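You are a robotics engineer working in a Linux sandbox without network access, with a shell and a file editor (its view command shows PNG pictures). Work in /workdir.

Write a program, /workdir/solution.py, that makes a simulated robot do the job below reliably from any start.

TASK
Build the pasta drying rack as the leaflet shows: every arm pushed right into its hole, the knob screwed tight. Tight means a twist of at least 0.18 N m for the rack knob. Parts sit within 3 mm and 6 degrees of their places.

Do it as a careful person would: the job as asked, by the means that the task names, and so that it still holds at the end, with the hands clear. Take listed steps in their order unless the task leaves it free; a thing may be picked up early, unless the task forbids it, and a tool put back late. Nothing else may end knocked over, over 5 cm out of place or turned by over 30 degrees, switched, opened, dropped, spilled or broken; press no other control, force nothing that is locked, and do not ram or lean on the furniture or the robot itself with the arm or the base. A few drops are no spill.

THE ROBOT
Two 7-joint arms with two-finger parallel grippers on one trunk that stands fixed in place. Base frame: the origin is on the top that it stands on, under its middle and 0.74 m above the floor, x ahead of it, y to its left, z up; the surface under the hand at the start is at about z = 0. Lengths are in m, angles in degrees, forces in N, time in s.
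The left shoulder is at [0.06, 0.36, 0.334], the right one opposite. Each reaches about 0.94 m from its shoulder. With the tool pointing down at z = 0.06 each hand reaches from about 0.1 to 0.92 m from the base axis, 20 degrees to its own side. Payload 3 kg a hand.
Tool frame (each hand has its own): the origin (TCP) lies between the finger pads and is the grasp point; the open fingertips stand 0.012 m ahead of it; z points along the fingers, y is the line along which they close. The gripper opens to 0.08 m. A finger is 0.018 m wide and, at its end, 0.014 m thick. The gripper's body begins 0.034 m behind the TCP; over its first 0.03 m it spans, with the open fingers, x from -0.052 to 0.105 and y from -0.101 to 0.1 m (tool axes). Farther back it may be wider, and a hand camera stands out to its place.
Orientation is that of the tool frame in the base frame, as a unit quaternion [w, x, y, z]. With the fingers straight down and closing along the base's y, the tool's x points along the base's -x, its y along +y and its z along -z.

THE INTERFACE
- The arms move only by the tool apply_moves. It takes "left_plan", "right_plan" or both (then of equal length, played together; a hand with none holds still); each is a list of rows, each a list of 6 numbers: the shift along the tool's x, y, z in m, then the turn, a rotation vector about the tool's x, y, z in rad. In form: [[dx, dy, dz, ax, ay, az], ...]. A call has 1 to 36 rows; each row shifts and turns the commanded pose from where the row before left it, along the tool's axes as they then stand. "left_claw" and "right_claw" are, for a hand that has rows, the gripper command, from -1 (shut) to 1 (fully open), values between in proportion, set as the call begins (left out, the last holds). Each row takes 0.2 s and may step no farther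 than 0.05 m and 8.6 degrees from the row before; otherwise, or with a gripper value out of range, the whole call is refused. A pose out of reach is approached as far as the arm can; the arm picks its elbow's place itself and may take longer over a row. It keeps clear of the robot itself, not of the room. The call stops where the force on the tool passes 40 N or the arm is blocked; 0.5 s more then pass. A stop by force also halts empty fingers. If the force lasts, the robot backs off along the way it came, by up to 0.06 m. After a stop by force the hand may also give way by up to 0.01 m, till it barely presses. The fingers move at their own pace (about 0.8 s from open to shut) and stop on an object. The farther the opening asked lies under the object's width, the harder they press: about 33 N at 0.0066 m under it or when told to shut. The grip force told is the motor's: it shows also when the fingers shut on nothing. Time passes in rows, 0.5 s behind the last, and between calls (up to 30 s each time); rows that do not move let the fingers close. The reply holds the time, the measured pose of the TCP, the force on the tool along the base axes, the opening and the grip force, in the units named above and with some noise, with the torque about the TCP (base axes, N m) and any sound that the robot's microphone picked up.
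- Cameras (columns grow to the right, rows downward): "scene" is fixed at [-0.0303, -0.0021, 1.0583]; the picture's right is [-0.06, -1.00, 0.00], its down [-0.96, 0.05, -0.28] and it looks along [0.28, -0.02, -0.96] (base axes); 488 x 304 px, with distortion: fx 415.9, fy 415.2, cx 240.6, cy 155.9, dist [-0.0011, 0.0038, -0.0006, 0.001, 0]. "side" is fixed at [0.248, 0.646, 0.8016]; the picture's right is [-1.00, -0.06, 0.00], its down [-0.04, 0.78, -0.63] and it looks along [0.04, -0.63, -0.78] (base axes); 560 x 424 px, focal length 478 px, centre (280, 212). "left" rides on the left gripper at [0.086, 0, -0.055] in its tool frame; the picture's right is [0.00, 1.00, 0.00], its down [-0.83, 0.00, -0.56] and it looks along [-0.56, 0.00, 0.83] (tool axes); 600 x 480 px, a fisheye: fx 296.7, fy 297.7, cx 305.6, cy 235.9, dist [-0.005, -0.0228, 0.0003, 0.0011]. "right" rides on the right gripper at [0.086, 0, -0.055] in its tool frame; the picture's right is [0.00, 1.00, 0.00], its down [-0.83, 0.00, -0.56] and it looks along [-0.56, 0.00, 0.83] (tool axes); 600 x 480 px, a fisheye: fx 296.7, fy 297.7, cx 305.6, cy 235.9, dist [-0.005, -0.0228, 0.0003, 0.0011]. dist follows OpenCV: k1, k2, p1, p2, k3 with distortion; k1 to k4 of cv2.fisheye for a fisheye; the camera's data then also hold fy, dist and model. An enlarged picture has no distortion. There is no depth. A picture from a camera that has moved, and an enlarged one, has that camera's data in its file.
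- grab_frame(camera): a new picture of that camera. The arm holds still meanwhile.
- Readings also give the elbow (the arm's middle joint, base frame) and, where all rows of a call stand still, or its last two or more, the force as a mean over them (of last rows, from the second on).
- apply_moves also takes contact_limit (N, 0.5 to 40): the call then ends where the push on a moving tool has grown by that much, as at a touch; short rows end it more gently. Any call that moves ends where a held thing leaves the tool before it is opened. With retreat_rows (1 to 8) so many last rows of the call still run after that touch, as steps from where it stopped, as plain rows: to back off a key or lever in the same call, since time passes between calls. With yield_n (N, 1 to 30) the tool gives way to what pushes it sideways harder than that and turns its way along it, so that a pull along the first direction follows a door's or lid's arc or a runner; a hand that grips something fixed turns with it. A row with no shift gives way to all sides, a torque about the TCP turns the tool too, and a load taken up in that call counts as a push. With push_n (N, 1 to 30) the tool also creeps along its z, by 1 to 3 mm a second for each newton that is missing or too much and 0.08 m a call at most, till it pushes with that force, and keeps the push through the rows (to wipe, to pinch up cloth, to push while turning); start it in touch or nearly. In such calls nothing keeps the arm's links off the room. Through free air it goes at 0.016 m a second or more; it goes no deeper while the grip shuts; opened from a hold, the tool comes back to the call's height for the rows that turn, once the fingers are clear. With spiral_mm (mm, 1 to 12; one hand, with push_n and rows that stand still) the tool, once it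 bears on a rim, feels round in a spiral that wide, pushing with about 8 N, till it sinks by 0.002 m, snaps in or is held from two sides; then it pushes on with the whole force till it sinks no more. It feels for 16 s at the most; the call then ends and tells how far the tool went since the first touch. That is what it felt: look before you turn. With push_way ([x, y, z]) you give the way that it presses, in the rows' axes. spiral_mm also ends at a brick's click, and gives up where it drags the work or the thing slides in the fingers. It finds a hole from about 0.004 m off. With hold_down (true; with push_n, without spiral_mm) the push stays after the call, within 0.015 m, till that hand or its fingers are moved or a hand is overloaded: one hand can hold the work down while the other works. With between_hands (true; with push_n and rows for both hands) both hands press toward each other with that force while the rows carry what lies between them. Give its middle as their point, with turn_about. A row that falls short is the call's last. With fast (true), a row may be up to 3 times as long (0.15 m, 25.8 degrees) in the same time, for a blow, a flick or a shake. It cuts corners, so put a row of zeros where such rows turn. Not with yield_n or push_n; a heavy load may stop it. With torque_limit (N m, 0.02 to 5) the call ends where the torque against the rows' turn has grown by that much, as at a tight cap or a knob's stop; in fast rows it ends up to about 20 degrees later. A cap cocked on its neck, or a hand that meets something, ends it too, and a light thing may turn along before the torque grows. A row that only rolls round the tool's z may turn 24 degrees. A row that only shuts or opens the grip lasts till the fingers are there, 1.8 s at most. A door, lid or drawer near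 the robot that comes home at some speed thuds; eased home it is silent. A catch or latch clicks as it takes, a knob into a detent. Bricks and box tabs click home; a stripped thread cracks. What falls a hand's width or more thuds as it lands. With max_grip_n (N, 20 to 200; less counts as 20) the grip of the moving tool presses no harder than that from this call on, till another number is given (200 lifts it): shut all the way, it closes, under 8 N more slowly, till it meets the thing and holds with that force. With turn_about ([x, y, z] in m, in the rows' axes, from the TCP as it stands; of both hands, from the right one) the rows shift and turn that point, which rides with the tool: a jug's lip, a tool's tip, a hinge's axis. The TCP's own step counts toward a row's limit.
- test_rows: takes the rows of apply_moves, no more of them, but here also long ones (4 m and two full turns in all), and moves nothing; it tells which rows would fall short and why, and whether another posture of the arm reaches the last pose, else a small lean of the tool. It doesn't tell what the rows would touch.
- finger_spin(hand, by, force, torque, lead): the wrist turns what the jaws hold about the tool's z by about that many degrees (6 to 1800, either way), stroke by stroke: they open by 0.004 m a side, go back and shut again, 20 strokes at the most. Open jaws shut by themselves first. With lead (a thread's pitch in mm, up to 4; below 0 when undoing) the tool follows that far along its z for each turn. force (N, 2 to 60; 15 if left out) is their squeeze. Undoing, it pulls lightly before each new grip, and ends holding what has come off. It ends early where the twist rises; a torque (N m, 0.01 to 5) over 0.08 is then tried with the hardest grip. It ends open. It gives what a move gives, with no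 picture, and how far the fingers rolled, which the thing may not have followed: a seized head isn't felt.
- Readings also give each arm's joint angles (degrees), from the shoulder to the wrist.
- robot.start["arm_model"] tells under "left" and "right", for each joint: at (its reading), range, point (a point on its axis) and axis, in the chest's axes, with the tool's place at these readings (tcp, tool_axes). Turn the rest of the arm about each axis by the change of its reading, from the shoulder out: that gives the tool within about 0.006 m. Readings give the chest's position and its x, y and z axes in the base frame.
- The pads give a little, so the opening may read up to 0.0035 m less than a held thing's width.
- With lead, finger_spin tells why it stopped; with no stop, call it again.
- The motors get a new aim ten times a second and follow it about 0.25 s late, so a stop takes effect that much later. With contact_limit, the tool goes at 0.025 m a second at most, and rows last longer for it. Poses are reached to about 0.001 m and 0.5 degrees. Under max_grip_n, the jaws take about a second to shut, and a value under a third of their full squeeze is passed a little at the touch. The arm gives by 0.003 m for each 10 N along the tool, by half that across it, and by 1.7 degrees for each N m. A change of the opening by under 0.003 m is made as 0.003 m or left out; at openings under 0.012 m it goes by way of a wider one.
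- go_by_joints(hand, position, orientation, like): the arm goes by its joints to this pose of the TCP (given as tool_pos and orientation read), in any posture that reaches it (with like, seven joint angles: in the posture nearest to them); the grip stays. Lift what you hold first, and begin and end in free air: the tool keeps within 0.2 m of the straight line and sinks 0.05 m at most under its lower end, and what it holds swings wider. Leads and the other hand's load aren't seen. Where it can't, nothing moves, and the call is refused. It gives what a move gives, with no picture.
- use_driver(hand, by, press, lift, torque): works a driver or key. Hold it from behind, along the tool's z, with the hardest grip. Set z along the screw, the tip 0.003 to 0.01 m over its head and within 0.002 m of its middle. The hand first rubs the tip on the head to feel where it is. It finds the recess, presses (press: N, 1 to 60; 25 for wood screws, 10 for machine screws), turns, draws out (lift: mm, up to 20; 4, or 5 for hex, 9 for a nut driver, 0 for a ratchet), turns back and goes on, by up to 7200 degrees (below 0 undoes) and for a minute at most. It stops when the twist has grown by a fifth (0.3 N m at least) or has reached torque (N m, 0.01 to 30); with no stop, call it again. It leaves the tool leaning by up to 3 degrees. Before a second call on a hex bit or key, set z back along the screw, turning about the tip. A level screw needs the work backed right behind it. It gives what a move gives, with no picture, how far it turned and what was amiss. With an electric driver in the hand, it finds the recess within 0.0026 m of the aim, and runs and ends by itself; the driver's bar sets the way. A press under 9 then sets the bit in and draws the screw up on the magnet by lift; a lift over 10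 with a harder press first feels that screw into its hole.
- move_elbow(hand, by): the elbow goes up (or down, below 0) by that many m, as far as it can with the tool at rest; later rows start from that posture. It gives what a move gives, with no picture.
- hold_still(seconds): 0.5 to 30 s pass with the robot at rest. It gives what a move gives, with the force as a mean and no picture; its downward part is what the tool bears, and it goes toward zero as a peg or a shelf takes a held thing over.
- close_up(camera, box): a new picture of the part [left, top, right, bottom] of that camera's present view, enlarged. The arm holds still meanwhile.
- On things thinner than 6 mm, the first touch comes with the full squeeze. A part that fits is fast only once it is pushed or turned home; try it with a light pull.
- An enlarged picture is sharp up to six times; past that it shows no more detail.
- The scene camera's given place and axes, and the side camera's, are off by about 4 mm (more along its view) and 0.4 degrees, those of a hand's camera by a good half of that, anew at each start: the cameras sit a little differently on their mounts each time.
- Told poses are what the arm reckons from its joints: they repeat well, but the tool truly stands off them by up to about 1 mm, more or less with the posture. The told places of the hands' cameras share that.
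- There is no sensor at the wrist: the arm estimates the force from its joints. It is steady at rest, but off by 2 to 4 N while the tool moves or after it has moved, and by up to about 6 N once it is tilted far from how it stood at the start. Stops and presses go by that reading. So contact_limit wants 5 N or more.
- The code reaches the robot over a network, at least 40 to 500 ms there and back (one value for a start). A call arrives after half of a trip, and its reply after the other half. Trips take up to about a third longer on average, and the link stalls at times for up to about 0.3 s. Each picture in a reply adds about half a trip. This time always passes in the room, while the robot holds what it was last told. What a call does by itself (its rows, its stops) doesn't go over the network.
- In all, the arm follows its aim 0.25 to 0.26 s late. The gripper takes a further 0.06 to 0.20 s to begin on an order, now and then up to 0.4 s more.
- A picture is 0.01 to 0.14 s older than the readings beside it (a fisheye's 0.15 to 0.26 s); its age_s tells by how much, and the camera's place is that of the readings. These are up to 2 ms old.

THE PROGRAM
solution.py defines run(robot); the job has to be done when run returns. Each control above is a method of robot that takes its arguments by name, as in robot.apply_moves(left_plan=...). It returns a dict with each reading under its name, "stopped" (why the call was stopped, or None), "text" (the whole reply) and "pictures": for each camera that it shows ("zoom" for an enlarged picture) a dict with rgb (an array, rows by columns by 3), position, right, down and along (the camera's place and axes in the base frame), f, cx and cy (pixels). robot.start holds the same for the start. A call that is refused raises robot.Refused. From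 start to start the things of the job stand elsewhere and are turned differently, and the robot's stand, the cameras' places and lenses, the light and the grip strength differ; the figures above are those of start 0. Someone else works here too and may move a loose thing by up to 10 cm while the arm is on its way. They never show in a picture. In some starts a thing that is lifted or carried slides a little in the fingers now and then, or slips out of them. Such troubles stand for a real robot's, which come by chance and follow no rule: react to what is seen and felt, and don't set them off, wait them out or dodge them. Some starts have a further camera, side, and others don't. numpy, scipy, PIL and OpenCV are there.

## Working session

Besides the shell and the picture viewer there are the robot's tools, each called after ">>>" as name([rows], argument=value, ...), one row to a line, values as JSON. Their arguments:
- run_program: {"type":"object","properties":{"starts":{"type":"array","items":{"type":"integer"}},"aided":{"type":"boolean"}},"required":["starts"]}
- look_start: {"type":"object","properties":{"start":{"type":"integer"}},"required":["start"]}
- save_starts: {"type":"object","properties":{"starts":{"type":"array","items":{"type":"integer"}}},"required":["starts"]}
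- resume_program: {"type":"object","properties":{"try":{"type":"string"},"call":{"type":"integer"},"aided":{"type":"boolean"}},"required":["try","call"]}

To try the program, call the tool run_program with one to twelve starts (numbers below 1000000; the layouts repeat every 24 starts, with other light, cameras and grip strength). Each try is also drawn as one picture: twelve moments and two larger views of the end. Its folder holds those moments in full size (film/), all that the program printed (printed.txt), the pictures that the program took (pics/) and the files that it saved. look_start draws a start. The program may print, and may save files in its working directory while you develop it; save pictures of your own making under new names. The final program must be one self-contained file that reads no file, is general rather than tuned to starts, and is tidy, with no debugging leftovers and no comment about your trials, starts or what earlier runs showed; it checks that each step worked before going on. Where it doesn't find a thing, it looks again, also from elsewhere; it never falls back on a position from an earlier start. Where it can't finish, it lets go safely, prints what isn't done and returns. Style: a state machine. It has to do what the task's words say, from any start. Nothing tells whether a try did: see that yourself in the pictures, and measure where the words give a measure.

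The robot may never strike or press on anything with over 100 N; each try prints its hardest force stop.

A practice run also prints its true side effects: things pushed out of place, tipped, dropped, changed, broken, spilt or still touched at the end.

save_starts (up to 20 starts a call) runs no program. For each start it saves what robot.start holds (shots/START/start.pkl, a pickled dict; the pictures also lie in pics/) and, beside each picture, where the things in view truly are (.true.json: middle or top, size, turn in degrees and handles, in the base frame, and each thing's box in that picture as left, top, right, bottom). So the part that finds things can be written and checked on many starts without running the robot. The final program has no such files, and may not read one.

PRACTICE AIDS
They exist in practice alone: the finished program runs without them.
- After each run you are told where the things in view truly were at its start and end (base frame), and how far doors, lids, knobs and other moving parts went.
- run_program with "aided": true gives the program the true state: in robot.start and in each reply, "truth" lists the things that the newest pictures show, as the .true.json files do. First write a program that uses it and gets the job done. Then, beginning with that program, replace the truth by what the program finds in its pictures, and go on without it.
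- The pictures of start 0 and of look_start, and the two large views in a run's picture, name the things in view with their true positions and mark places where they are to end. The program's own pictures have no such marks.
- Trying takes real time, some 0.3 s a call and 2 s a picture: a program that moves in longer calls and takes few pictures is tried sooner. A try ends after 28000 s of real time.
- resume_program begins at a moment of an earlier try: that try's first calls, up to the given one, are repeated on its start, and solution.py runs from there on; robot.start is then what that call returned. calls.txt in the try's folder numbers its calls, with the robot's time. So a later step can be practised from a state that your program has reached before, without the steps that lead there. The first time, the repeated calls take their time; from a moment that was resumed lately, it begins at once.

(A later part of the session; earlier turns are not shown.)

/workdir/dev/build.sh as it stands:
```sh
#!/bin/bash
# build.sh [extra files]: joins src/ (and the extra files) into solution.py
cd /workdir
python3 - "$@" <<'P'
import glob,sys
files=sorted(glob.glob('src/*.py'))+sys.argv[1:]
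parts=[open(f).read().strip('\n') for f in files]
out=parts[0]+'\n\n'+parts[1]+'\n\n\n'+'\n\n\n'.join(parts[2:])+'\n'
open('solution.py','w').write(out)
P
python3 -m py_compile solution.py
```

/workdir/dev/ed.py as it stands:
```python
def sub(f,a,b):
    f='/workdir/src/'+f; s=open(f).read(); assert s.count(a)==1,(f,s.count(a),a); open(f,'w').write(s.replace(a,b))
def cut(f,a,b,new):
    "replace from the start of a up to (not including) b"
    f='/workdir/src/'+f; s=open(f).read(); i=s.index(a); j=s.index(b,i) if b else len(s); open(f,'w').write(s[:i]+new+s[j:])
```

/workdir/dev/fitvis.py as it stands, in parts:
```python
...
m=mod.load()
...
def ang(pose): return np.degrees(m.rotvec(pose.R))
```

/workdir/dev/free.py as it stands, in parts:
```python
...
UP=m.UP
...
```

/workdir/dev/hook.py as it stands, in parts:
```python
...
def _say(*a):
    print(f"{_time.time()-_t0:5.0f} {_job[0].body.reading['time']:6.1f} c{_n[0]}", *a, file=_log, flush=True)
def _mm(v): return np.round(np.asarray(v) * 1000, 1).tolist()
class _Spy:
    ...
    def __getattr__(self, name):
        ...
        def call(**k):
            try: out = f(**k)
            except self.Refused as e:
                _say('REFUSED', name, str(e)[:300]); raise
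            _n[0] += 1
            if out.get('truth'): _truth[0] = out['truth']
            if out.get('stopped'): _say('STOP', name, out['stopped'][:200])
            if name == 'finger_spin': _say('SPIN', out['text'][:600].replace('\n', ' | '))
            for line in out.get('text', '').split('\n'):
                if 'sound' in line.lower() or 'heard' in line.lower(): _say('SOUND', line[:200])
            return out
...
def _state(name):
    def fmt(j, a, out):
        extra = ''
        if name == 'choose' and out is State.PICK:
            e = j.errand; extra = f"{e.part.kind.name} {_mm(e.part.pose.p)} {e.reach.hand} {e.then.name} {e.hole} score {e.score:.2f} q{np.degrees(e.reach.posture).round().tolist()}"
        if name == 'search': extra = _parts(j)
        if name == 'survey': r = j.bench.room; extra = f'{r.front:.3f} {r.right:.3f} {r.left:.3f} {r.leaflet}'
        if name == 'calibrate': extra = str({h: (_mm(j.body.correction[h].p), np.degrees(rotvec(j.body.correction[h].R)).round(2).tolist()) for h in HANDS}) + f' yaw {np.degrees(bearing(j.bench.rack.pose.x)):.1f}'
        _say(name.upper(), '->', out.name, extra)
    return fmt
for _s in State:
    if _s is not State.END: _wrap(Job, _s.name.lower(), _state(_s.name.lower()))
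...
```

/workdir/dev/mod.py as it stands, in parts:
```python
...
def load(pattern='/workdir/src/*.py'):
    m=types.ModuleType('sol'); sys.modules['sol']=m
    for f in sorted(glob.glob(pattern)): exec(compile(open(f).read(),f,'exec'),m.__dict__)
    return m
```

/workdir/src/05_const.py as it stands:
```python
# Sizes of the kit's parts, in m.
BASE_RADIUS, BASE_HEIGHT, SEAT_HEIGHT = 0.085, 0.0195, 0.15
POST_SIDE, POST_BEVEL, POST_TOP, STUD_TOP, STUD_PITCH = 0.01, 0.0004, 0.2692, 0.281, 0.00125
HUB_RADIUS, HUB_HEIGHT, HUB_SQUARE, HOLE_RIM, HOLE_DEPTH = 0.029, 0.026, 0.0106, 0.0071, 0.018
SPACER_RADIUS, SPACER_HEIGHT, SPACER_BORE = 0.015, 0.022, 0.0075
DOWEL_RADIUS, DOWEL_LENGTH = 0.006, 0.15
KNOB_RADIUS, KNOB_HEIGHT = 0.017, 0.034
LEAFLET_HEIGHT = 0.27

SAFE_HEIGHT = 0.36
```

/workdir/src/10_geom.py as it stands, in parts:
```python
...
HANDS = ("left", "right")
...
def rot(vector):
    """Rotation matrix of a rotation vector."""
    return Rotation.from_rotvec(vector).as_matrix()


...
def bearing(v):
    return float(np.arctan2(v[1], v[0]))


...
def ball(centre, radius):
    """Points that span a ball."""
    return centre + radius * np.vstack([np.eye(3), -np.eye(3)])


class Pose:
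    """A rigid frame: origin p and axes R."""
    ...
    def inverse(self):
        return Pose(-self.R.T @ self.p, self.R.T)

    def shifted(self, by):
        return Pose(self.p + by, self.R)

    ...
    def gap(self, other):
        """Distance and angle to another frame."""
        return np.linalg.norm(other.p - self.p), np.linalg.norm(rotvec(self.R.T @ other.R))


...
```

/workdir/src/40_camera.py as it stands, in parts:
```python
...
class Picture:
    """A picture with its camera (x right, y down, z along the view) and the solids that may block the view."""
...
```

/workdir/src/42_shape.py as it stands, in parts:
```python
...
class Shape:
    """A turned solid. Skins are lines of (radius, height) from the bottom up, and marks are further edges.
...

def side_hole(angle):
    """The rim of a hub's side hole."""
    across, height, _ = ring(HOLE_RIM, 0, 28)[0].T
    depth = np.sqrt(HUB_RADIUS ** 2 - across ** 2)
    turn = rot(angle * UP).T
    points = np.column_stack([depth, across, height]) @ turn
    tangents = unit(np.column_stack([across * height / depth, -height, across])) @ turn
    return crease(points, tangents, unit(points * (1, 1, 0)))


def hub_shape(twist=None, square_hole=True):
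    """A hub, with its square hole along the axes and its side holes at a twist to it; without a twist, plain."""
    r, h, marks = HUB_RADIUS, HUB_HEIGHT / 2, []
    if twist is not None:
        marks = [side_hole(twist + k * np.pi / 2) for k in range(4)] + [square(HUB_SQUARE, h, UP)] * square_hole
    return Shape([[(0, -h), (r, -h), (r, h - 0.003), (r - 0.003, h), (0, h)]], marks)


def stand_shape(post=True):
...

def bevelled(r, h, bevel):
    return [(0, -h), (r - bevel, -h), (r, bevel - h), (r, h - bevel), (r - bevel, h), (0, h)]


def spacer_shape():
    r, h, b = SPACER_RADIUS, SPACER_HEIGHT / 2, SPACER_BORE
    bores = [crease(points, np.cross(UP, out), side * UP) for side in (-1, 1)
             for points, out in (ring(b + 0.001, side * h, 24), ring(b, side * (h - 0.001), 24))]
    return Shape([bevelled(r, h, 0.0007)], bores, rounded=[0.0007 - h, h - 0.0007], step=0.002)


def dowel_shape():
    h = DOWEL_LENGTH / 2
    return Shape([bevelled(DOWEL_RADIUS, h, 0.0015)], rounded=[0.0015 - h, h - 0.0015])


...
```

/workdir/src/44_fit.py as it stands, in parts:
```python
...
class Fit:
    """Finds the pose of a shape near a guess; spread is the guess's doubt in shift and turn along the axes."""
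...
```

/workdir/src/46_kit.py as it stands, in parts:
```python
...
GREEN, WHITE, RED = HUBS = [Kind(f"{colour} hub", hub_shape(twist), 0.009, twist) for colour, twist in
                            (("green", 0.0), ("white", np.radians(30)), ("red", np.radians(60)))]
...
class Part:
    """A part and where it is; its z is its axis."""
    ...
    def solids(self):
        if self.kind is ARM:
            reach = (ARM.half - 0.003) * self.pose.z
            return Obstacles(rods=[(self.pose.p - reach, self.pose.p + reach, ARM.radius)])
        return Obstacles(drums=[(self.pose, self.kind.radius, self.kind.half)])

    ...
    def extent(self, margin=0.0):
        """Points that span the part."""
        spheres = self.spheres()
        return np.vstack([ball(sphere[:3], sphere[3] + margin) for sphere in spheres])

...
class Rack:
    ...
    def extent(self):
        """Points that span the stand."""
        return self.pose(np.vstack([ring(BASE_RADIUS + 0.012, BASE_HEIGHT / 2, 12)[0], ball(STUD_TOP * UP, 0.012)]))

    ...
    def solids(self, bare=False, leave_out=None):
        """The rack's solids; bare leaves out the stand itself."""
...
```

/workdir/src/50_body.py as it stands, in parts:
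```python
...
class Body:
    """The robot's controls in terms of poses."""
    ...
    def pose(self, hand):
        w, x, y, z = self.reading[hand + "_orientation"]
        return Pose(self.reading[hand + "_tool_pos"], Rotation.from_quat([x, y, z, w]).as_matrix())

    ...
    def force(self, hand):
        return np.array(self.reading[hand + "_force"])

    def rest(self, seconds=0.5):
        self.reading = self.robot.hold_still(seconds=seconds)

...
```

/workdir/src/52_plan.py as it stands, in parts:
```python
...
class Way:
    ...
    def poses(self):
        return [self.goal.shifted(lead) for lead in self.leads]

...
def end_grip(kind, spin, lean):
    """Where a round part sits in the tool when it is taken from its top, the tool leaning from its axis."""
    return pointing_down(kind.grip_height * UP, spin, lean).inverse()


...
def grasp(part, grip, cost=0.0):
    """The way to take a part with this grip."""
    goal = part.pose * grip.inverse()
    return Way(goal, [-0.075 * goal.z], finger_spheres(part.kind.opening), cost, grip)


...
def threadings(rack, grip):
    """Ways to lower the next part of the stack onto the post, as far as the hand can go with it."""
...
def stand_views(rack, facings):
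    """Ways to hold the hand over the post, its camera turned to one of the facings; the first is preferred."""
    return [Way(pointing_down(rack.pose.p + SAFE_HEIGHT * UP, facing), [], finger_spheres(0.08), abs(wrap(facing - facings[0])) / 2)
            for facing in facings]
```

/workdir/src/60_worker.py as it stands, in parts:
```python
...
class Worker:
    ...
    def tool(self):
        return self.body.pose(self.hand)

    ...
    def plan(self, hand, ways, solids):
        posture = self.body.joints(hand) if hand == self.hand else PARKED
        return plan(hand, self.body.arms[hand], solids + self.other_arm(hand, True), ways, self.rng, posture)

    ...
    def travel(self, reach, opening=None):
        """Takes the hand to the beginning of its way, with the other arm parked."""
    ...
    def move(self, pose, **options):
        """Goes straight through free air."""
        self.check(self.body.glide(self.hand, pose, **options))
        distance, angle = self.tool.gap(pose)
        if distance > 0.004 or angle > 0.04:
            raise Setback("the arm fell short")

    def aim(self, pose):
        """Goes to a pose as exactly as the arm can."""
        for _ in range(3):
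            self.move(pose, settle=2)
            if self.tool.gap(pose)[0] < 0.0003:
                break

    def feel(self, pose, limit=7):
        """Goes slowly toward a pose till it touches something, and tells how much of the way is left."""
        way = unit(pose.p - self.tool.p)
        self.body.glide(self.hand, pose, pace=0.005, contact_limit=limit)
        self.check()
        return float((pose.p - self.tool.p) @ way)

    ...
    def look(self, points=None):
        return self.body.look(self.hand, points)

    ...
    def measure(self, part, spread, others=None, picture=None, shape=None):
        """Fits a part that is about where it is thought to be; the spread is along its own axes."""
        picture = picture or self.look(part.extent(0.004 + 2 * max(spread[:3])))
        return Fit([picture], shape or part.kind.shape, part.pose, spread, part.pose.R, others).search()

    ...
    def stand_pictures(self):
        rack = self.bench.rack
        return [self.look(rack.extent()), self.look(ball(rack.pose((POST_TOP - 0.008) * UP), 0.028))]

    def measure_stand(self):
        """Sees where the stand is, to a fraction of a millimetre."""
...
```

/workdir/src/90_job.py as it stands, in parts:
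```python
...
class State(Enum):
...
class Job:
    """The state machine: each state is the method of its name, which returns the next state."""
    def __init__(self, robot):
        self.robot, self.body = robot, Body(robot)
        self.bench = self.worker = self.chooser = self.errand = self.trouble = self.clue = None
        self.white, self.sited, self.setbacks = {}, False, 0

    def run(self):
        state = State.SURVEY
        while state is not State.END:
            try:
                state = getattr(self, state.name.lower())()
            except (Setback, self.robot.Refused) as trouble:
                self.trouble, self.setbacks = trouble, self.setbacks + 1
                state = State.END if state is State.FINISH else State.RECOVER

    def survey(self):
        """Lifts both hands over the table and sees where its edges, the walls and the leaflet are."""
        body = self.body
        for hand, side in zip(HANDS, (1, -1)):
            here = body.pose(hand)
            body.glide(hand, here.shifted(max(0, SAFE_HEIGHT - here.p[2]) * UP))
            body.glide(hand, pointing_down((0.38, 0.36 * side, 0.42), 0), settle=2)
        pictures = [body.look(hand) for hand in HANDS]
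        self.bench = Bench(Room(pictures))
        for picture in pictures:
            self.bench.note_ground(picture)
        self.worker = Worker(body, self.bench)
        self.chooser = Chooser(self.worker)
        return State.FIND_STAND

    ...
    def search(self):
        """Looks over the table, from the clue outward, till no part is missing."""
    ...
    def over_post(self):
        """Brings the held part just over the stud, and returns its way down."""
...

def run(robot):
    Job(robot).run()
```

View /workdir/dev/v.png

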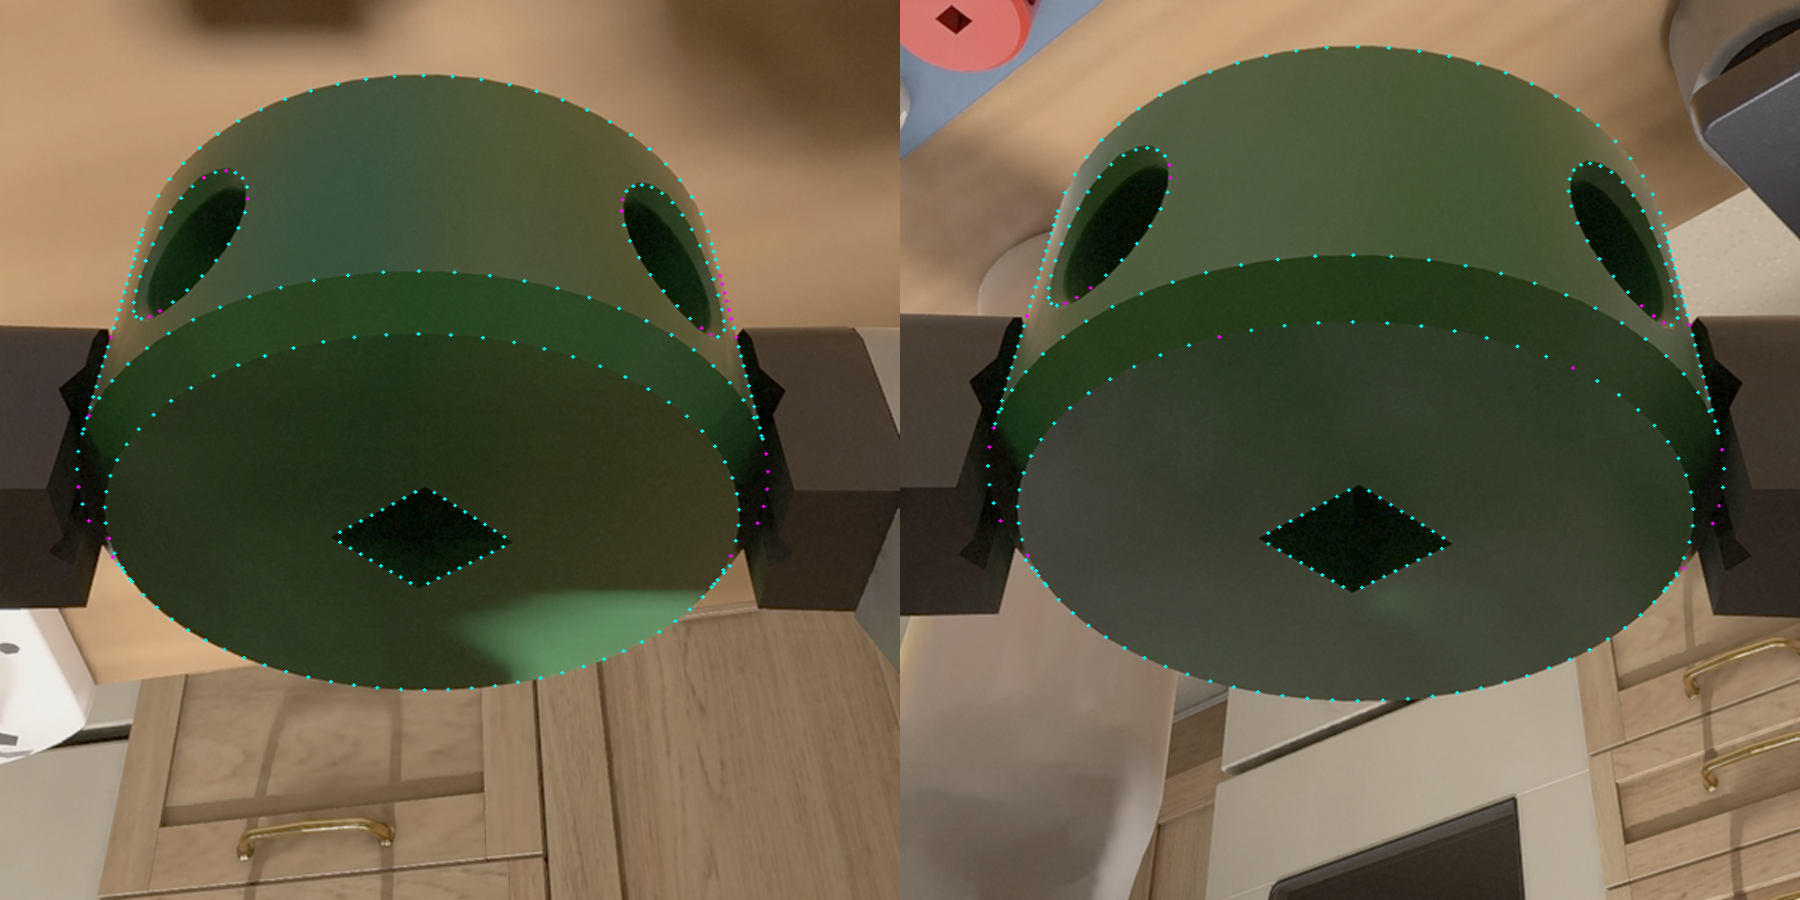

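```bash
cd /workdir && tail -8 runs/022_start19/calls.txt | cut -c1-150; ./py - <<'P'
from ed import *
cut('90_job.py','    def run(self):','    def survey','''    def run(self):
        while self.state is not State.END:
            try:
                self.state = getattr(self, self.state.name.lower())()
            except (Setback, self.robot.Refused) as trouble:
                self.trouble, self.setbacks = trouble, self.setbacks + 1
                self.state = State.END if self.state is State.FINISH else State.RECOVER

''')
sub('90_job.py','self.robot, self.body = robot, Body(robot)','self.robot, self.body, self.state = robot, Body(robot), State.SURVEY')
sub('42_shape.py','return Shape([[(0, -h), (r, -h), (r, h - 0.003), (r - 0.003, h), (0, h)]], marks)','return Shape([bevelled(r, h, 0.0008, 0.003)], marks, rounded=[-h, 0.0008 - h])')
sub('42_shape.py','''def bevelled(r, h, bevel):
    return [(0, -h), (r - bevel, -h), (r, bevel - h), (r, h - bevel), (r - bevel, h), (0, h)]


''','')
sub('42_shape.py','def side_hole(angle):','''def bevelled(r, h, low, high):
    """The skin of a cylinder with a bevel at each end."""
    return [(0, -h), (r - low, -h), (r, low - h), (r, h - high), (r - high, h), (0, h)]


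def side_hole(angle):''')
sub('42_shape.py','bevelled(r, h, 0.0007)','bevelled(r, h, 0.0007, 0.0007)')
sub('42_shape.py','bevelled(DOWEL_RADIUS, h, 0.0015)','bevelled(DOWEL_RADIUS, h, 0.0015, 0.0015)')
sub('05_const.py','0.0106, 0.0071','0.0106, 0.0069')
s=open('/workdir/dev/hook.py').read()
s=s.replace("""                _say('REFUSED', name, str(e)[:300]); raise""","""                _n[0] += 1; _say('REFUSED', name, str(e)[:300]); raise""")
s=s.replace("""        _say(name.upper(), '->', out.name, extra)
""","""        _say(name.upper(), '->', out.name, extra)
        j.state = out; _dump(j, f'k{_n[0]:04d}_{out.name}.pkl')
""")
s=s[:s.index('def run(robot):')]+'''import pickle as _pickle, gzip as _gzip
def _dump(j, path):
    names = {id(v): k for k, v in globals().items() if isinstance(v, (Kind, Shape)) or (isinstance(v, type) and v.__module__ == Job.__module__)}
    class P(_pickle.Pickler):
        def persistent_id(self, o):
            if isinstance(o, State): return ('state', o.name)
            if isinstance(o, _Spy): return ('robot', '')
            if isinstance(o, BaseException) or o is j.body.reading: return ('none', '')
            if isinstance(o, np.ndarray) and o.dtype == np.uint8 and o.ndim == 3: return ('none', '')
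            if id(o) in names: return ('global', names[id(o)])
    with _gzip.open(path, 'wb', 1) as f: P(f).dump(j)
def _load(path, robot):
    class U(_pickle.Unpickler):
        def persistent_load(self, t): return State[t[1]] if t[0] == 'state' else robot if t[0] == 'robot' else None if t[0] == 'none' else globals()[t[1]]
    j = U(_gzip.open(path, 'rb')).load(); j.body.reading = robot.start
    return j
def run(robot):
    if globals().get('_CKPT'):
        j = _job[0] = _load(_CKPT, _Spy(robot)); _n[0] = int(_os.path.basename(_CKPT)[1:5]); j.body.rest()
    else:
        j = _job[0] = Job(_Spy(robot))
    _pre = globals().get('_prepare')
    if _pre: _pre(j)
    j.run()
    if j.bench: cv2.imwrite('bare.png', j.bench.bare.astype(np.uint8) * 255)
'''
open('/workdir/dev/hook.py','w').write(s)
P
cat > dev/resume.sh <<'P'
#!/bin/bash
# resume.sh <run dir> <checkpoint prefix> [extra files]
cd /workdir; f=$(ls /workdir/runs/$1/$2*.pkl | tail -1); shift; shift
echo "_CKPT = '$f'" > /tmp/ckpt.py; dev/build.sh dev/hook.py /tmp/ckpt.py "$@"; echo $f
P
chmod +x dev/resume.sh
cat > dev/t_scale.py <<'P'
def _prepare(j):
    def after(self):
        w = self.worker; rack = self.bench.rack; out = []
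        for hand in HANDS[::-1]:
            toward = bearing(rack.pose.p - self.body.arms[hand].shoulder)
            w.travel(w.plan(hand, stand_views(rack, [toward]), self.bench.solids()))
            base = w.tool
            for z in (0.305, 0.33, 0.36, 0.40, 0.45, 0.5):
                w.move(Pose((*base.p[:2], z), base.R), settle=4)
                out.append((hand, [(p.rgb, p.told.p, p.told.R, p.focal, p.centre) for p in w.stand_pictures()]))
        _pickle.dump(out, open('scale.pkl', 'wb'))
        Job.search = keep
        return State.SEARCH
    keep = Job.search; Job.search = after
    Job.thread = lambda self: State.END
P
dev/build.sh dev/hook.py dev/t_scale.py
```

```text
119 208.6 s close_up
120 209.0 s close_up
121 209.8 s close_up
122 211.9 s apply_moves
123 213.3 s apply_moves
124 214.7 s apply_moves
125 216.7 s apply_moves
126 217.7 s apply_moves
```

>>> run_program(starts=[19], aided=true)

```text
start 19: the program ran to its end; ended at 251 s after 155 calls; force stops 0; side effects: rack hub0 is still touched; picture: runs/023_start19/film.png
truly, at the start (base frame, m): pasta rack stand middle [0.29, -0.016, 0.141], turned -179.0 degrees; green rack hub middle [0.146, 0.134, 0.013], turned 118.0 degrees; rack arm middle [0.39, 0.34, 0.024], turned 0.0 degrees; rack arm middle [0.396, -0.234, 0.024], turned 2.0 degrees; rack arm middle [0.39, 0.3, 0.024], turned 0.0 degrees; rack arm middle [0.397, -0.273, 0.024], turned 2.0 degrees; rack spacer middle [0.251, -0.23, 0.019], turned -111.0 degrees; white rack hub middle [0.248, 0.33, 0.021], turned -60.0 degrees; rack arm middle [0.39, 0.26, 0.024], turned 0.0 degrees; rack arm middle [0.398, -0.313, 0.024], turned 2.0 degrees; rack arm middle [0.39, 0.22, 0.024], turned 0.0 degrees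; rack arm middle [0.4, -0.353, 0.024], turned 2.0 degrees; rack spacer middle [0.361, -0.192, 0.016], turned 17.0 degrees; red rack hub middle [0.248, 0.24, 0.021], turned -30.0 degrees; rack arm middle [0.39, 0.18, 0.024], turned 0.0 degrees; rack arm middle [0.401, -0.393, 0.024], turned 2.0 degrees
truly, at the end (base frame, m): pasta rack stand middle [0.29, -0.016, 0.141], turned -179.0 degrees; green rack hub middle [0.148, 0.134, 0.088], turned 118.0 degrees; rack arm middle [0.39, 0.34, 0.024], turned 0.0 degrees; rack arm middle [0.396, -0.234, 0.024], turned 2.0 degrees; rack arm middle [0.39, 0.3, 0.024], turned 0.0 degrees; rack arm middle [0.397, -0.273, 0.024], turned 2.0 degrees; rack spacer middle [0.498, 0.467, 0.011], turned -6.0 degrees; white rack hub middle [0.248, 0.33, 0.021], turned -60.0 degrees; rack arm middle [0.39, 0.26, 0.024], turned 0.0 degrees; rack arm middle [0.398, -0.313, 0.024], turned 2.0 degrees; rack arm middle [0.39, 0.22, 0.024], turned 0.0 degrees; rack arm middle [0.4, -0.353, 0.024], turned 2.0 degrees; rack spacer middle [0.361, -0.192, 0.016], turned 17.0 degrees; red rack hub middle [0.248, 0.24, 0.021], turned -30.0 degrees; rack arm middle [0.39, 0.18, 0.024], turned 0.0 degrees; rack arm middle [0.401, -0.393, 0.024], turned 2.0 degrees
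```

```bash
cd /workdir && head -3 runs/023_start19/calls.txt; tail -2 runs/023_start19/calls.txt; grep -c REFUSED runs/023_start19/log.txt; ls runs/023_start19/*.pkl | xargs -n1 basename | tr '\n' ' '; cat > /tmp/t19.py <<'P'
from free import *
import pickle
log=pickle.load(open('/workdir/runs/023_start19/scale.pkl','rb'))
C={'right':m.Pose(np.array([1.3,-2.8,-2.8])/1e3,m.rot(np.radians([-.34,-.02,-.06]))),'left':m.Pose(np.array([-1.9,1.6,2.9])/1e3,m.rot(np.radians([-.21,.01,.08])))}
def P(d,c):
    rgb,p,R,f,cc=d; return m.Picture(dict(rgb=rgb,position=p,along=R[:,2],right=R[:,0],f=f[0],cx=cc[0]+.5,cy=cc[1]+.5),c)
pose=m.Pose((0.2904,-0.0166,0),m.rot(np.radians(0.8)*UP))
for br in (0.085,0.0847):
  m.BASE_RADIUS=br; S=m.stand_shape()
  for hand,ds in log:
    pics=[P(d,C[hand]) for d in ds]
    f=m.Fit(pics,S,pose,(0.003,0.003,0.003,0.005,0.005,0)).search()
    g=m.Fit(pics,S,pose,(0.003,0.003,0.003,0.0001,0.0001,0)).search()
    print(br,hand,round(pics[0].frame.p[2],3),round(f.quality,2),(f.pose.p*1e3).round(2),(f.pose((0,0,0.275))*1e3).round(2),ang(f.pose)[:2].round(2),'|',(g.pose.p*1e3).round(2))
P
./py /tmp/t19.py
```

```text
1 0.9 s apply_moves
2 2.7 s apply_moves
3 3.9 s apply_moves
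154 250.5 s apply_moves
155 250.8 s close_up
0
k0006_FIND_STAND.pkl k0008_CALIBRATE.pkl k0038_SEARCH.pkl k0108_CHOOSE.pkl k0108_MOVE_STAND.pkl k0108_PICK.pkl k0116_SET_DOWN.pkl k0124_CHOOSE.pkl k0124_PICK.pkl k0135_SET_DOWN.pkl k0143_CHOOSE.pkl k0143_PICK.pkl k0155_THREAD.pkl scale.pkl 0.085 right 0.361 0.85 [290.37 -16.59   0.53] [290.39 -16.55 275.53] [-0.01  0.  ] | [290.38 -16.58   0.56]
0.085 right 0.385 0.86 [290.24 -16.94  -0.03] [290.32 -16.76 274.97] [-0.04  0.02] | [290.25 -16.87   0.14]
0.085 right 0.415 0.85 [290.33 -16.53  -0.16] [290.33 -16.47 274.84] [-0.01 -0.  ] | [290.31 -16.51  -0.09]
0.085 right 0.455 0.85 [290.17 -16.31  -0.03] [290.08 -16.48 274.97] [ 0.04 -0.02] | [290.16 -16.36  -0.28]
0.085 right 0.505 0.85 [290.38 -16.45  -0.12] [290.23 -16.74 274.88] [ 0.06 -0.03] | [290.37 -16.53  -0.61]
0.085 right 0.556 0.84 [290.49 -15.9    0.05] [290.17 -16.48 275.05] [ 0.12 -0.07] | [290.46 -16.01   0.2 ]
0.085 left 0.36 0.87 [289.42 -15.78   0.57] [289.42 -16.07 275.57] [ 0.06 -0.  ] | [289.34 -15.91   0.74]
0.085 left 0.383 0.86 [289.44 -16.28   0.15] [289.51 -16.42 275.15] [0.03 0.01] | [289.45 -16.32   0.29]
0.085 left 0.413 0.85 [289.69 -16.11  -0.12] [289.6  -16.16 274.88] [ 0.01 -0.02] | [289.61 -16.15  -0.11]
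0.085 left 0.453 0.89 [289.47 -16.4   -0.05] [289.44 -16.31 274.95] [-0.02 -0.01] | [289.47 -16.38  -0.18]
0.085 left 0.504 0.87 [289.31 -16.56  -0.12] [289.25 -16.29 274.88] [-0.06 -0.01] | [289.34 -16.47  -0.47]
0.085 left 0.554 0.92 [289.79 -16.65  -0.22] [289.63 -16.31 274.78] [-0.07 -0.03] | [289.77 -16.53  -0.86]
0.0847 right 0.361 0.85 [290.36 -16.66   0.72] [290.28 -16.72 275.72] [ 0.01 -0.02] | [290.31 -16.68   0.67]
0.0847 right 0.385 0.85 [290.23 -17.     0.3 ] [290.17 -16.97 275.3 ] [-0.01 -0.01] | [290.18 -16.97   0.29]
0.0847 right 0.415 0.83 [290.43 -16.41   0.19] [290.2  -16.65 275.19] [ 0.05 -0.05] | [290.32 -16.49  -0.1 ]
0.0847 right 0.455 0.84 [290.11 -16.41   0.9 ] [289.84 -16.86 275.9 ] [ 0.09 -0.06] | [290.02 -16.57   0.25]
0.0847 right 0.505 0.84 [290.29 -16.63   1.19] [289.96 -17.13 276.19] [ 0.1  -0.07] | [290.22 -16.74   0.09]
0.0847 right 0.556 0.84 [290.41 -16.04   1.49] [289.95 -16.83 276.49] [ 0.16 -0.1 ] | [290.26 -16.32   1.84]
0.0847 left 0.36 0.87 [289.4  -15.67   0.72] [289.33 -15.94 275.72] [ 0.06 -0.01] | [289.3  -15.83   0.82]
0.0847 left 0.383 0.86 [289.5  -16.26   0.51] [289.35 -16.18 275.51] [-0.02 -0.03] | [289.4  -16.24   0.42]
0.0847 left 0.413 0.83 [289.65 -15.99   0.74] [289.34 -15.73 275.74] [-0.05 -0.06] | [289.51 -15.96   0.32]
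0.0847 left 0.453 0.88 [289.44 -16.29   0.92] [289.19 -15.94 275.92] [-0.07 -0.05] | [289.34 -16.17   0.4 ]
0.0847 left 0.504 0.86 [289.24 -16.43   1.13] [289.02 -15.94 276.13] [-0.1  -0.04] | [289.22 -16.27   0.36]
0.0847 left 0.554 0.92 [289.72 -16.5    1.26] [289.4  -15.94 276.26] [-0.12 -0.07] | [289.64 -16.32  -0.08]
```

```bash
cd /workdir && sed -i 's/_n\[0\] += 1; _say(.REFUSED./_say('"'"'REFUSED'"'"'/' dev/hook.py && grep -n REFUSED dev/hook.py && cat > dev/t_cap.py <<'P'
def _prepare(j):
    def thread(self):
        w, rack = self.worker, self.bench.rack
        way = self.over_post()
        for dx, dy, da in [(0,0,0),(1,0,0),(-1,0,0),(2,0,0),(-2,0,0),(0,1,0),(0,-1,0),(0,2,0),(0,-2,0),(0,0,3),(0,0,-3),(0,0,6),(0,0,-6)]:
            g = way.goal * Pose((dx / 1000, dy / 1000, 0), rot(np.radians(da) * UP))
            w.aim(g.shifted(way.leads[-1]))
            e0 = (g.inverse() * w.tool).p
            F0 = self.body.force(w.hand)
            left = w.feel(g.shifted(0.02 * UP), 9)
            self.body.rest()
            print(dx, dy, da, 'start', _mm(e0[:2]), 'left', round(left * 1000, 1), 'off', _mm((g.inverse() * w.tool).p[:2]), 'F', (w.tool.R.T @ (self.body.force(w.hand) - F0)).round(1))
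            w.move(g.shifted(way.leads[-1]), pace=0.01)
            w.move(way.poses()[0], settle=2)
            p0 = rack.pose.p; w.measure_stand(); print('   stand moved', _mm(way.goal.R.T @ (rack.pose.p - p0))[:2])
            way = min(threadings(rack, w.held.pose), key=lambda way: w.tool.gap(way.goal)[1])
        return State.END
    Job.thread = thread
P
dev/resume.sh 023_start19 k0155 dev/t_cap.py
```

```text
13:                _say('REFUSED', name, str(e)[:300]); raise
/workdir/runs/023_start19/k0155_THREAD.pkl
```

>>> resume_program(try="023_start19", call=155, aided=true)

```text
start 19: the program ran to its end; ended at 406 s after 122 calls; force stops 0; side effects: rack hub0 is still touched; picture: runs/024_start19/film.png
truly, at the start (base frame, m): pasta rack stand middle [0.29, -0.016, 0.141], turned -179.0 degrees; green rack hub middle [0.146, 0.134, 0.013], turned 118.0 degrees; rack arm middle [0.39, 0.34, 0.024], turned 0.0 degrees; rack arm middle [0.396, -0.234, 0.024], turned 2.0 degrees; rack arm middle [0.39, 0.3, 0.024], turned 0.0 degrees; rack arm middle [0.397, -0.273, 0.024], turned 2.0 degrees; rack spacer middle [0.251, -0.23, 0.019], turned -111.0 degrees; white rack hub middle [0.248, 0.33, 0.021], turned -60.0 degrees; rack arm middle [0.39, 0.26, 0.024], turned 0.0 degrees; rack arm middle [0.398, -0.313, 0.024], turned 2.0 degrees; rack arm middle [0.39, 0.22, 0.024], turned 0.0 degrees; rack arm middle [0.4, -0.353, 0.024], turned 2.0 degrees; rack spacer middle [0.361, -0.192, 0.016], turned 17.0 degrees; red rack hub middle [0.248, 0.24, 0.021], turned -30.0 degrees; rack arm middle [0.39, 0.18, 0.024], turned 0.0 degrees; rack arm middle [0.401, -0.393, 0.024], turned 2.0 degrees
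truly, at the end (base frame, m): pasta rack stand middle [0.29, -0.016, 0.141], turned -179.0 degrees; green rack hub middle [0.29, -0.014, 0.347], turned 92.0 degrees; rack arm middle [0.39, 0.34, 0.024], turned 0.0 degrees; rack arm middle [0.396, -0.234, 0.024], turned 2.0 degrees; rack arm middle [0.39, 0.3, 0.024], turned 0.0 degrees; rack arm middle [0.397, -0.273, 0.024], turned 2.0 degrees; rack spacer middle [0.498, 0.467, 0.011], turned -6.0 degrees; white rack hub middle [0.248, 0.33, 0.021], turned -60.0 degrees; rack arm middle [0.39, 0.26, 0.024], turned 0.0 degrees; rack arm middle [0.398, -0.313, 0.024], turned 2.0 degrees; rack arm middle [0.39, 0.22, 0.024], turned 0.0 degrees; rack arm middle [0.4, -0.353, 0.024], turned 2.0 degrees; rack spacer middle [0.361, -0.192, 0.016], turned 17.0 degrees; red rack hub middle [0.248, 0.24, 0.021], turned -30.0 degrees; rack arm middle [0.39, 0.18, 0.024], turned 0.0 degrees; rack arm middle [0.401, -0.393, 0.024], turned 2.0 degrees
0 0 0 start [0.1, 0.1] left 11.5 off [0.7, -0.2] F [-1.2  1.7  1.4]
   stand moved [0.0, 0.1]
1 0 0 start [0.4, -0.1] left 14.8 off [0.8, -0.2] F [ 2.8 -0.9 -2.2]
   stand moved [0.2, -0.2]
-1 0 0 start [0.3, 0.5] left 28.0 off [0.7, 0.2] F [2.5 0.4 0.7]
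   stand moved [-0.1, 0.2]
2 0 0 start [-0.2, -0.6] left 0.6 off [-0.1, -0.2] F [-1.   1.  -1.6]
   stand moved [-0.1, -0.0]
-2 0 0 start [-0.4, -0.5] left 29.8 off [-0.4, -0.4] F [-0.3  0.4 -1.8]
   stand moved [0.1, -0.0]
0 1 0 start [0.1, -0.7] left 15.6 off [0.8, -0.0] F [ 4.7 -2.3 -2. ]
   stand moved [-0.0, 0.2]
0 -1 0 start [0.2, 0.8] left 15.1 off [1.1, 0.3] F [ 1.7  0.7 -0.7]
   stand moved [-0.2, -0.1]
0 2 0 start [-0.0, -0.2] left 27.3 off [0.6, -0.4] F [ 0.5 -0.1  2. ]
   stand moved [0.0, -0.1]
0 -2 0 start [-0.4, -0.0] left 28.0 off [0.3, 0.4] F [-1.5  1.  -1.8]
   stand moved [-0.0, -0.0]
0 0 3 start [0.4, 0.1] left 27.7 off [0.3, -0.0] F [ 0.2  0.8 -1.2]
   stand moved [0.0, -0.1]
0 0 -3 start [0.3, -0.4] left 15.6 off [0.7, -0.2] F [ 1.7 -0.9 -1. ]
   stand moved [0.0, 0.1]
0 0 6 start [-0.8, 0.7] left 28.5 off [-0.2, 0.5] F [-0.3 -0.2  0.9]
   stand moved [0.3, 0.1]
0 0 -6 start [-0.0, -0.4] left 15.2 off [0.6, -0.3] F [ 2.6 -0.  -1.5]
   stand moved [-0.3, -0.3]
```

```bash
cd /workdir && cat dev/t_cal.py | cut -c1-220; cat > /tmp/t20.py <<'P'
from free import *
import pickle
log=pickle.load(open('/workdir/runs/015_start5/log.pkl','rb')); d=np.radians
P0={'stand':(m.ROUND_STAND,m.Pose((.334,-.051,0))),'red':(m.RED.rough,m.Pose((.245,.203,.021)))}
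for hand in m.HANDS:
    fits=[]
    for l in log:
        if l[0]=='stand' and l[1]==hand: print(l[3],np.array(l[2]['position']),l[2]['f'])
P
./py /tmp/t20.py
```

```text
def run(robot):
    import pickle
    b = Body(robot); d = np.radians; log = []
    def shot(h, name, pts):
        p = b.look(h, pts); log.append((name, h, p.data, b.pose(h).p, b.pose(h).R, b.joints(h)))
    def go(h, p, f, lean=0):
        s = b.glide(h, pointing_down(p, d(f), d(lean)), settle=3); print(h, p, f, lean, s, b.pose(h).p, np.degrees(b.joints(h)).round())
    def aim(h, c, f, lean, dist, off=25):
        # camera at dist from c, which it sees at 'off' degrees from the tool's z
        T = pointing_down((0, 0, 0), d(f), d(lean))
        cam = c - dist * (T.R @ np.array([-np.sin(d(off)), 0, np.cos(d(off))]))
        go(h, cam - T.R @ np.array([0.086, 0, -0.055]), f, lean)
    S = np.array([0.334, -0.051, 0.0])
    go('right', (0.42, -0.36, 0.42), 0)
    go('left', (0.42, 0.2, 0.40), 0)
    for f, lean, dist, off in [(-60, 0, 0.16, 30), (-130, 0, 0.16, 30), (10, 0, 0.16, 30), (-60, 0, 0.16, 5), (-60, 25, 0.18, 30), (-60, 50, 0.19, 30), (-90, 50, 0.19, 30)]:
        aim('left', S + 0.275 * UP, f, lean, dist, off)
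        shot('left', 'stand', np.vstack([ball(S + 0.02 * UP, 0.1), ball(S + 0.28 * UP, 0.015)]))
        shot('left', 'stand', ball(S + 0.272 * UP, 0.02))
        shot('left', 'stand', ball(S + 0.15 * UP, 0.03))
    go('left', (0.36, 0.2, 0.36), -60); go('left', (0.36, 0.25, 0.2), 0)
    H = np.array([0.245, 0.203, 0.021])
    for f, lean, dist, off in [(0, 0, 0.16, 45), (-160, 0, 0.18, 30), (-130, 25, 0.2, 35), (-160, 35, 0.2, 35)]:
        if f == 0: continue
        go('left', (0.33, 0.25, 0.18), f) if lean == 0 else None
        aim('left', H, f, lean, dist, off); shot('left', 'red', ball(H, 0.045))
    D = np.array([0.39, 0.26, 0.024])
    go('left', (0.39, 0.26, 0.12), -160)
    for f, lean, dist, off in [(-90, 0, 0.15, 30), (0, 0, 0.15, 30), (0, 30, 0.15, 30)]:
        aim('left', D, f, lean, dist, off); shot('left', 'dowel', ball(D, 0.09))
        shot('left', 'dowel', ball(D + (0.075, 0, 0), 0.02)); shot('left', 'dowel', ball(D - (0.075, 0, 0), 0.02))
    go('left', (0.39, 0.36, 0.40), 0)
    go('right', (0.40, -0.38, 0.25), 0); go('right', (0.38, -0.38, 0.2), 160)
    K = np.array([0.24, -0.41, 0.028]); P = np.array([0.262, -0.35, 0.019])
    for f, lean, dist, off in [(170, 0, 0.2, 45), (170, 20, 0.2, 35), (140, 35, 0.2, 35), (170, 42, 0.24, 35), (185, 42, 0.24, 35)]:
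        aim('right', K, f, lean, dist, off); shot('right', 'knob', ball(K, 0.04)); shot('right', 'spacer', ball(P, 0.025))
    pickle.dump(log, open('log.pkl', 'wb'))
[ 0.3362 -0.0561  0.3578] [0.2941 0.0182 0.4124] 798.0
[ 0.3362 -0.0561  0.3578] [0.2941 0.0183 0.4124] 1722.9
[ 0.3362 -0.0561  0.3578] [0.2941 0.0183 0.4124] 1570.5
[ 0.3303 -0.0557  0.3591] [0.3847 0.0104 0.4137] 869.3
[ 0.3303 -0.0557  0.3591] [0.3847 0.0104 0.4137] 1720.7
[ 0.3303 -0.0557  0.3591] [0.3847 0.0104 0.4137] 1570.5
[ 0.3401 -0.0502  0.3586] [ 0.2557 -0.0649  0.4132] 731.7
[ 0.3401 -0.0502  0.3586] [ 0.2557 -0.0649  0.4132] 1718.4
[ 0.3401 -0.0502  0.3586] [ 0.2557 -0.0649  0.4132] 1561.3
[ 0.37   -0.1133  0.3802] [ 0.3274 -0.039   0.4345] 900.4
[ 0.37   -0.1133  0.3802] [ 0.3274 -0.039   0.4345] 1258.7
[ 0.37   -0.1133  0.3802] [ 0.3274 -0.039   0.4345] 1202.0
[ 0.3116 -0.0107  0.3646] [0.2619 0.0762 0.3786] 469.6
[ 0.3116 -0.0107  0.3646] [0.2619 0.0762 0.3786] 1722.9
[ 0.3116 -0.0107  0.3646] [0.2619 0.0762 0.3786] 1349.3
[0.2884 0.0264 0.3387] [0.2405 0.1102 0.3087] 340.8
[0.2884 0.0264 0.3387] [0.2405 0.1102 0.3087] 1720.7
[0.2884 0.0264 0.3387] [0.2405 0.1102 0.3087] 1123.9
[0.3338 0.039  0.3388] [0.3334 0.1353 0.309 ] 320.9
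[0.3338 0.039  0.3388] [0.3334 0.1353 0.3089] 1720.7
[0.3338 0.039  0.3388] [0.3334 0.1353 0.3089] 1120.1
```

```bash
cd /workdir && cat > dev/t_roll.py <<'P'
def _prepare(j):
    keep = Job.pick; out = []
    def P(p): return (p.rgb, p.frame.p, p.frame.R, p.focal, p.centre)
    def pick(self):
        w, part = self.worker, self.errand.part
        for spin in np.arange(8) * np.pi / 4:
            way = grasp(Part(part.kind, Pose(part.pose.p)), end_grip(part.kind, spin, 0))
            r = w.plan('right', [way], self.bench.solids(leave_out=part))
            if not r: continue
            w.travel(r, 0.075)
            for up in (0.075, 0.035):
                w.move(way.goal.shifted(up * UP), settle=3)
                f = w.measure(part, (0.003, 0.003, 0.004, 0.05, 0.05, 0), shape=part.kind.rough)
                print(round(np.degrees(spin)), up, _mm(f.pose.p), np.degrees(f.pose.z[:2]).round(2), round(f.quality, 2))
            w.move(way.goal.shifted(0.075 * UP))
        return keep(self)
    def thread(self):
        w, rack = self.worker, self.bench.rack
        way = self.over_post(); self.body.rest()
        pts = ball(rack.pose(0.28 * UP), 0.04)
        out = [P(self.body.look('side', pts)), P(w.look(np.vstack([rack.extent(), ball(w.tool.p, 0.04)]))), P(w.look(ball(rack.pose(0.26 * UP), 0.06)))]
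        print('hub', _mm((w.tool * w.held.pose).p), 'stand', _mm(rack.pose.p), 'grip', _mm(w.held.pose.p), np.degrees(w.held.pose.z).round(2))
        _pickle.dump(out, open('over.pkl', 'wb'))
        return State.END
    Job.pick, Job.thread = pick, thread
P
dev/resume.sh 023_start19 k0143_PICK dev/t_roll.py
```

```text
/workdir/runs/023_start19/k0143_PICK.pkl
```

>>> resume_program(try="023_start19", call=143, aided=true)

```text
start 19: the program ran to its end; ended at 340 s after 80 calls; force stops 0; side effects: rack hub0 is still touched; picture: runs/025_start19/film.png
truly, at the start (base frame, m): pasta rack stand middle [0.29, -0.016, 0.141], turned -179.0 degrees; green rack hub middle [0.146, 0.134, 0.013], turned 118.0 degrees; rack arm middle [0.39, 0.34, 0.024], turned 0.0 degrees; rack arm middle [0.396, -0.234, 0.024], turned 2.0 degrees; rack arm middle [0.39, 0.3, 0.024], turned 0.0 degrees; rack arm middle [0.397, -0.273, 0.024], turned 2.0 degrees; rack spacer middle [0.251, -0.23, 0.019], turned -111.0 degrees; white rack hub middle [0.248, 0.33, 0.021], turned -60.0 degrees; rack arm middle [0.39, 0.26, 0.024], turned 0.0 degrees; rack arm middle [0.398, -0.313, 0.024], turned 2.0 degrees; rack arm middle [0.39, 0.22, 0.024], turned 0.0 degrees; rack arm middle [0.4, -0.353, 0.024], turned 2.0 degrees; rack spacer middle [0.361, -0.192, 0.016], turned 17.0 degrees; red rack hub middle [0.248, 0.24, 0.021], turned -30.0 degrees; rack arm middle [0.39, 0.18, 0.024], turned 0.0 degrees; rack arm middle [0.401, -0.393, 0.024], turned 2.0 degrees
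truly, at the end (base frame, m): pasta rack stand middle [0.29, -0.016, 0.141], turned -179.0 degrees; green rack hub middle [0.291, -0.014, 0.298], turned 90.0 degrees; rack arm middle [0.39, 0.34, 0.024], turned 0.0 degrees; rack arm middle [0.396, -0.234, 0.024], turned 2.0 degrees; rack arm middle [0.39, 0.3, 0.024], turned 0.0 degrees; rack arm middle [0.397, -0.273, 0.024], turned 2.0 degrees; rack spacer middle [0.498, 0.467, 0.011], turned -6.0 degrees; white rack hub middle [0.248, 0.33, 0.021], turned -60.0 degrees; rack arm middle [0.39, 0.26, 0.024], turned 0.0 degrees; rack arm middle [0.398, -0.313, 0.024], turned 2.0 degrees; rack arm middle [0.39, 0.22, 0.024], turned 0.0 degrees; rack arm middle [0.4, -0.353, 0.024], turned 2.0 degrees; rack spacer middle [0.361, -0.192, 0.016], turned 17.0 degrees; red rack hub middle [0.248, 0.24, 0.021], turned -30.0 degrees; rack arm middle [0.39, 0.18, 0.024], turned 0.0 degrees; rack arm middle [0.401, -0.393, 0.024], turned 2.0 degrees
0 0.075 [145.5, 134.1, 14.2] [-0.1 -0.1] 0.86
0 0.035 [145.3, 134.2, 14.2] [-0.1  -0.06] 0.84
45 0.075 [145.7, 133.6, 14.3] [-0.1  -0.13] 0.9
45 0.035 [145.5, 133.4, 14.3] [-0.04 -0.11] 0.78
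90 0.075 [146.2, 133.2, 14.2] [-0.06 -0.24] 0.93
90 0.035 [146.2, 133.2, 14.4] [-0.04 -0.15] 0.89
135 0.075 [146.8, 133.5, 14.4] [ 0.11 -0.19] 0.91
135 0.035 [146.8, 133.5, 14.3] [ 0.08 -0.12] 0.92
180 0.075 [147.0, 134.1, 14.2] [ 0.14 -0.1 ] 0.9
180 0.035 [147.2, 133.9, 14.3] [ 0.12 -0.08] 0.93
225 0.075 [146.7, 134.6, 14.2] [0.06 0.05] 0.93
225 0.035 [146.8, 134.7, 14.2] [0.07 0.  ] 0.95
270 0.075 [146.1, 134.6, 14.0] [0.04 0.11] 0.93
270 0.035 [146.3, 134.9, 14.2] [-0.01  0.07] 0.94
315 0.075 [145.6, 134.6, 14.1] [-0.09  0.03] 0.89
315 0.035 [145.6, 134.7, 14.2] [-0.08  0.02] 0.89
hub [290.8, -15.4, 299.1] stand [290.2, -16.6, -0.0] grip [-0.8, -0.2, 8.9] [ -0.14   0.07 -57.3 ]
```

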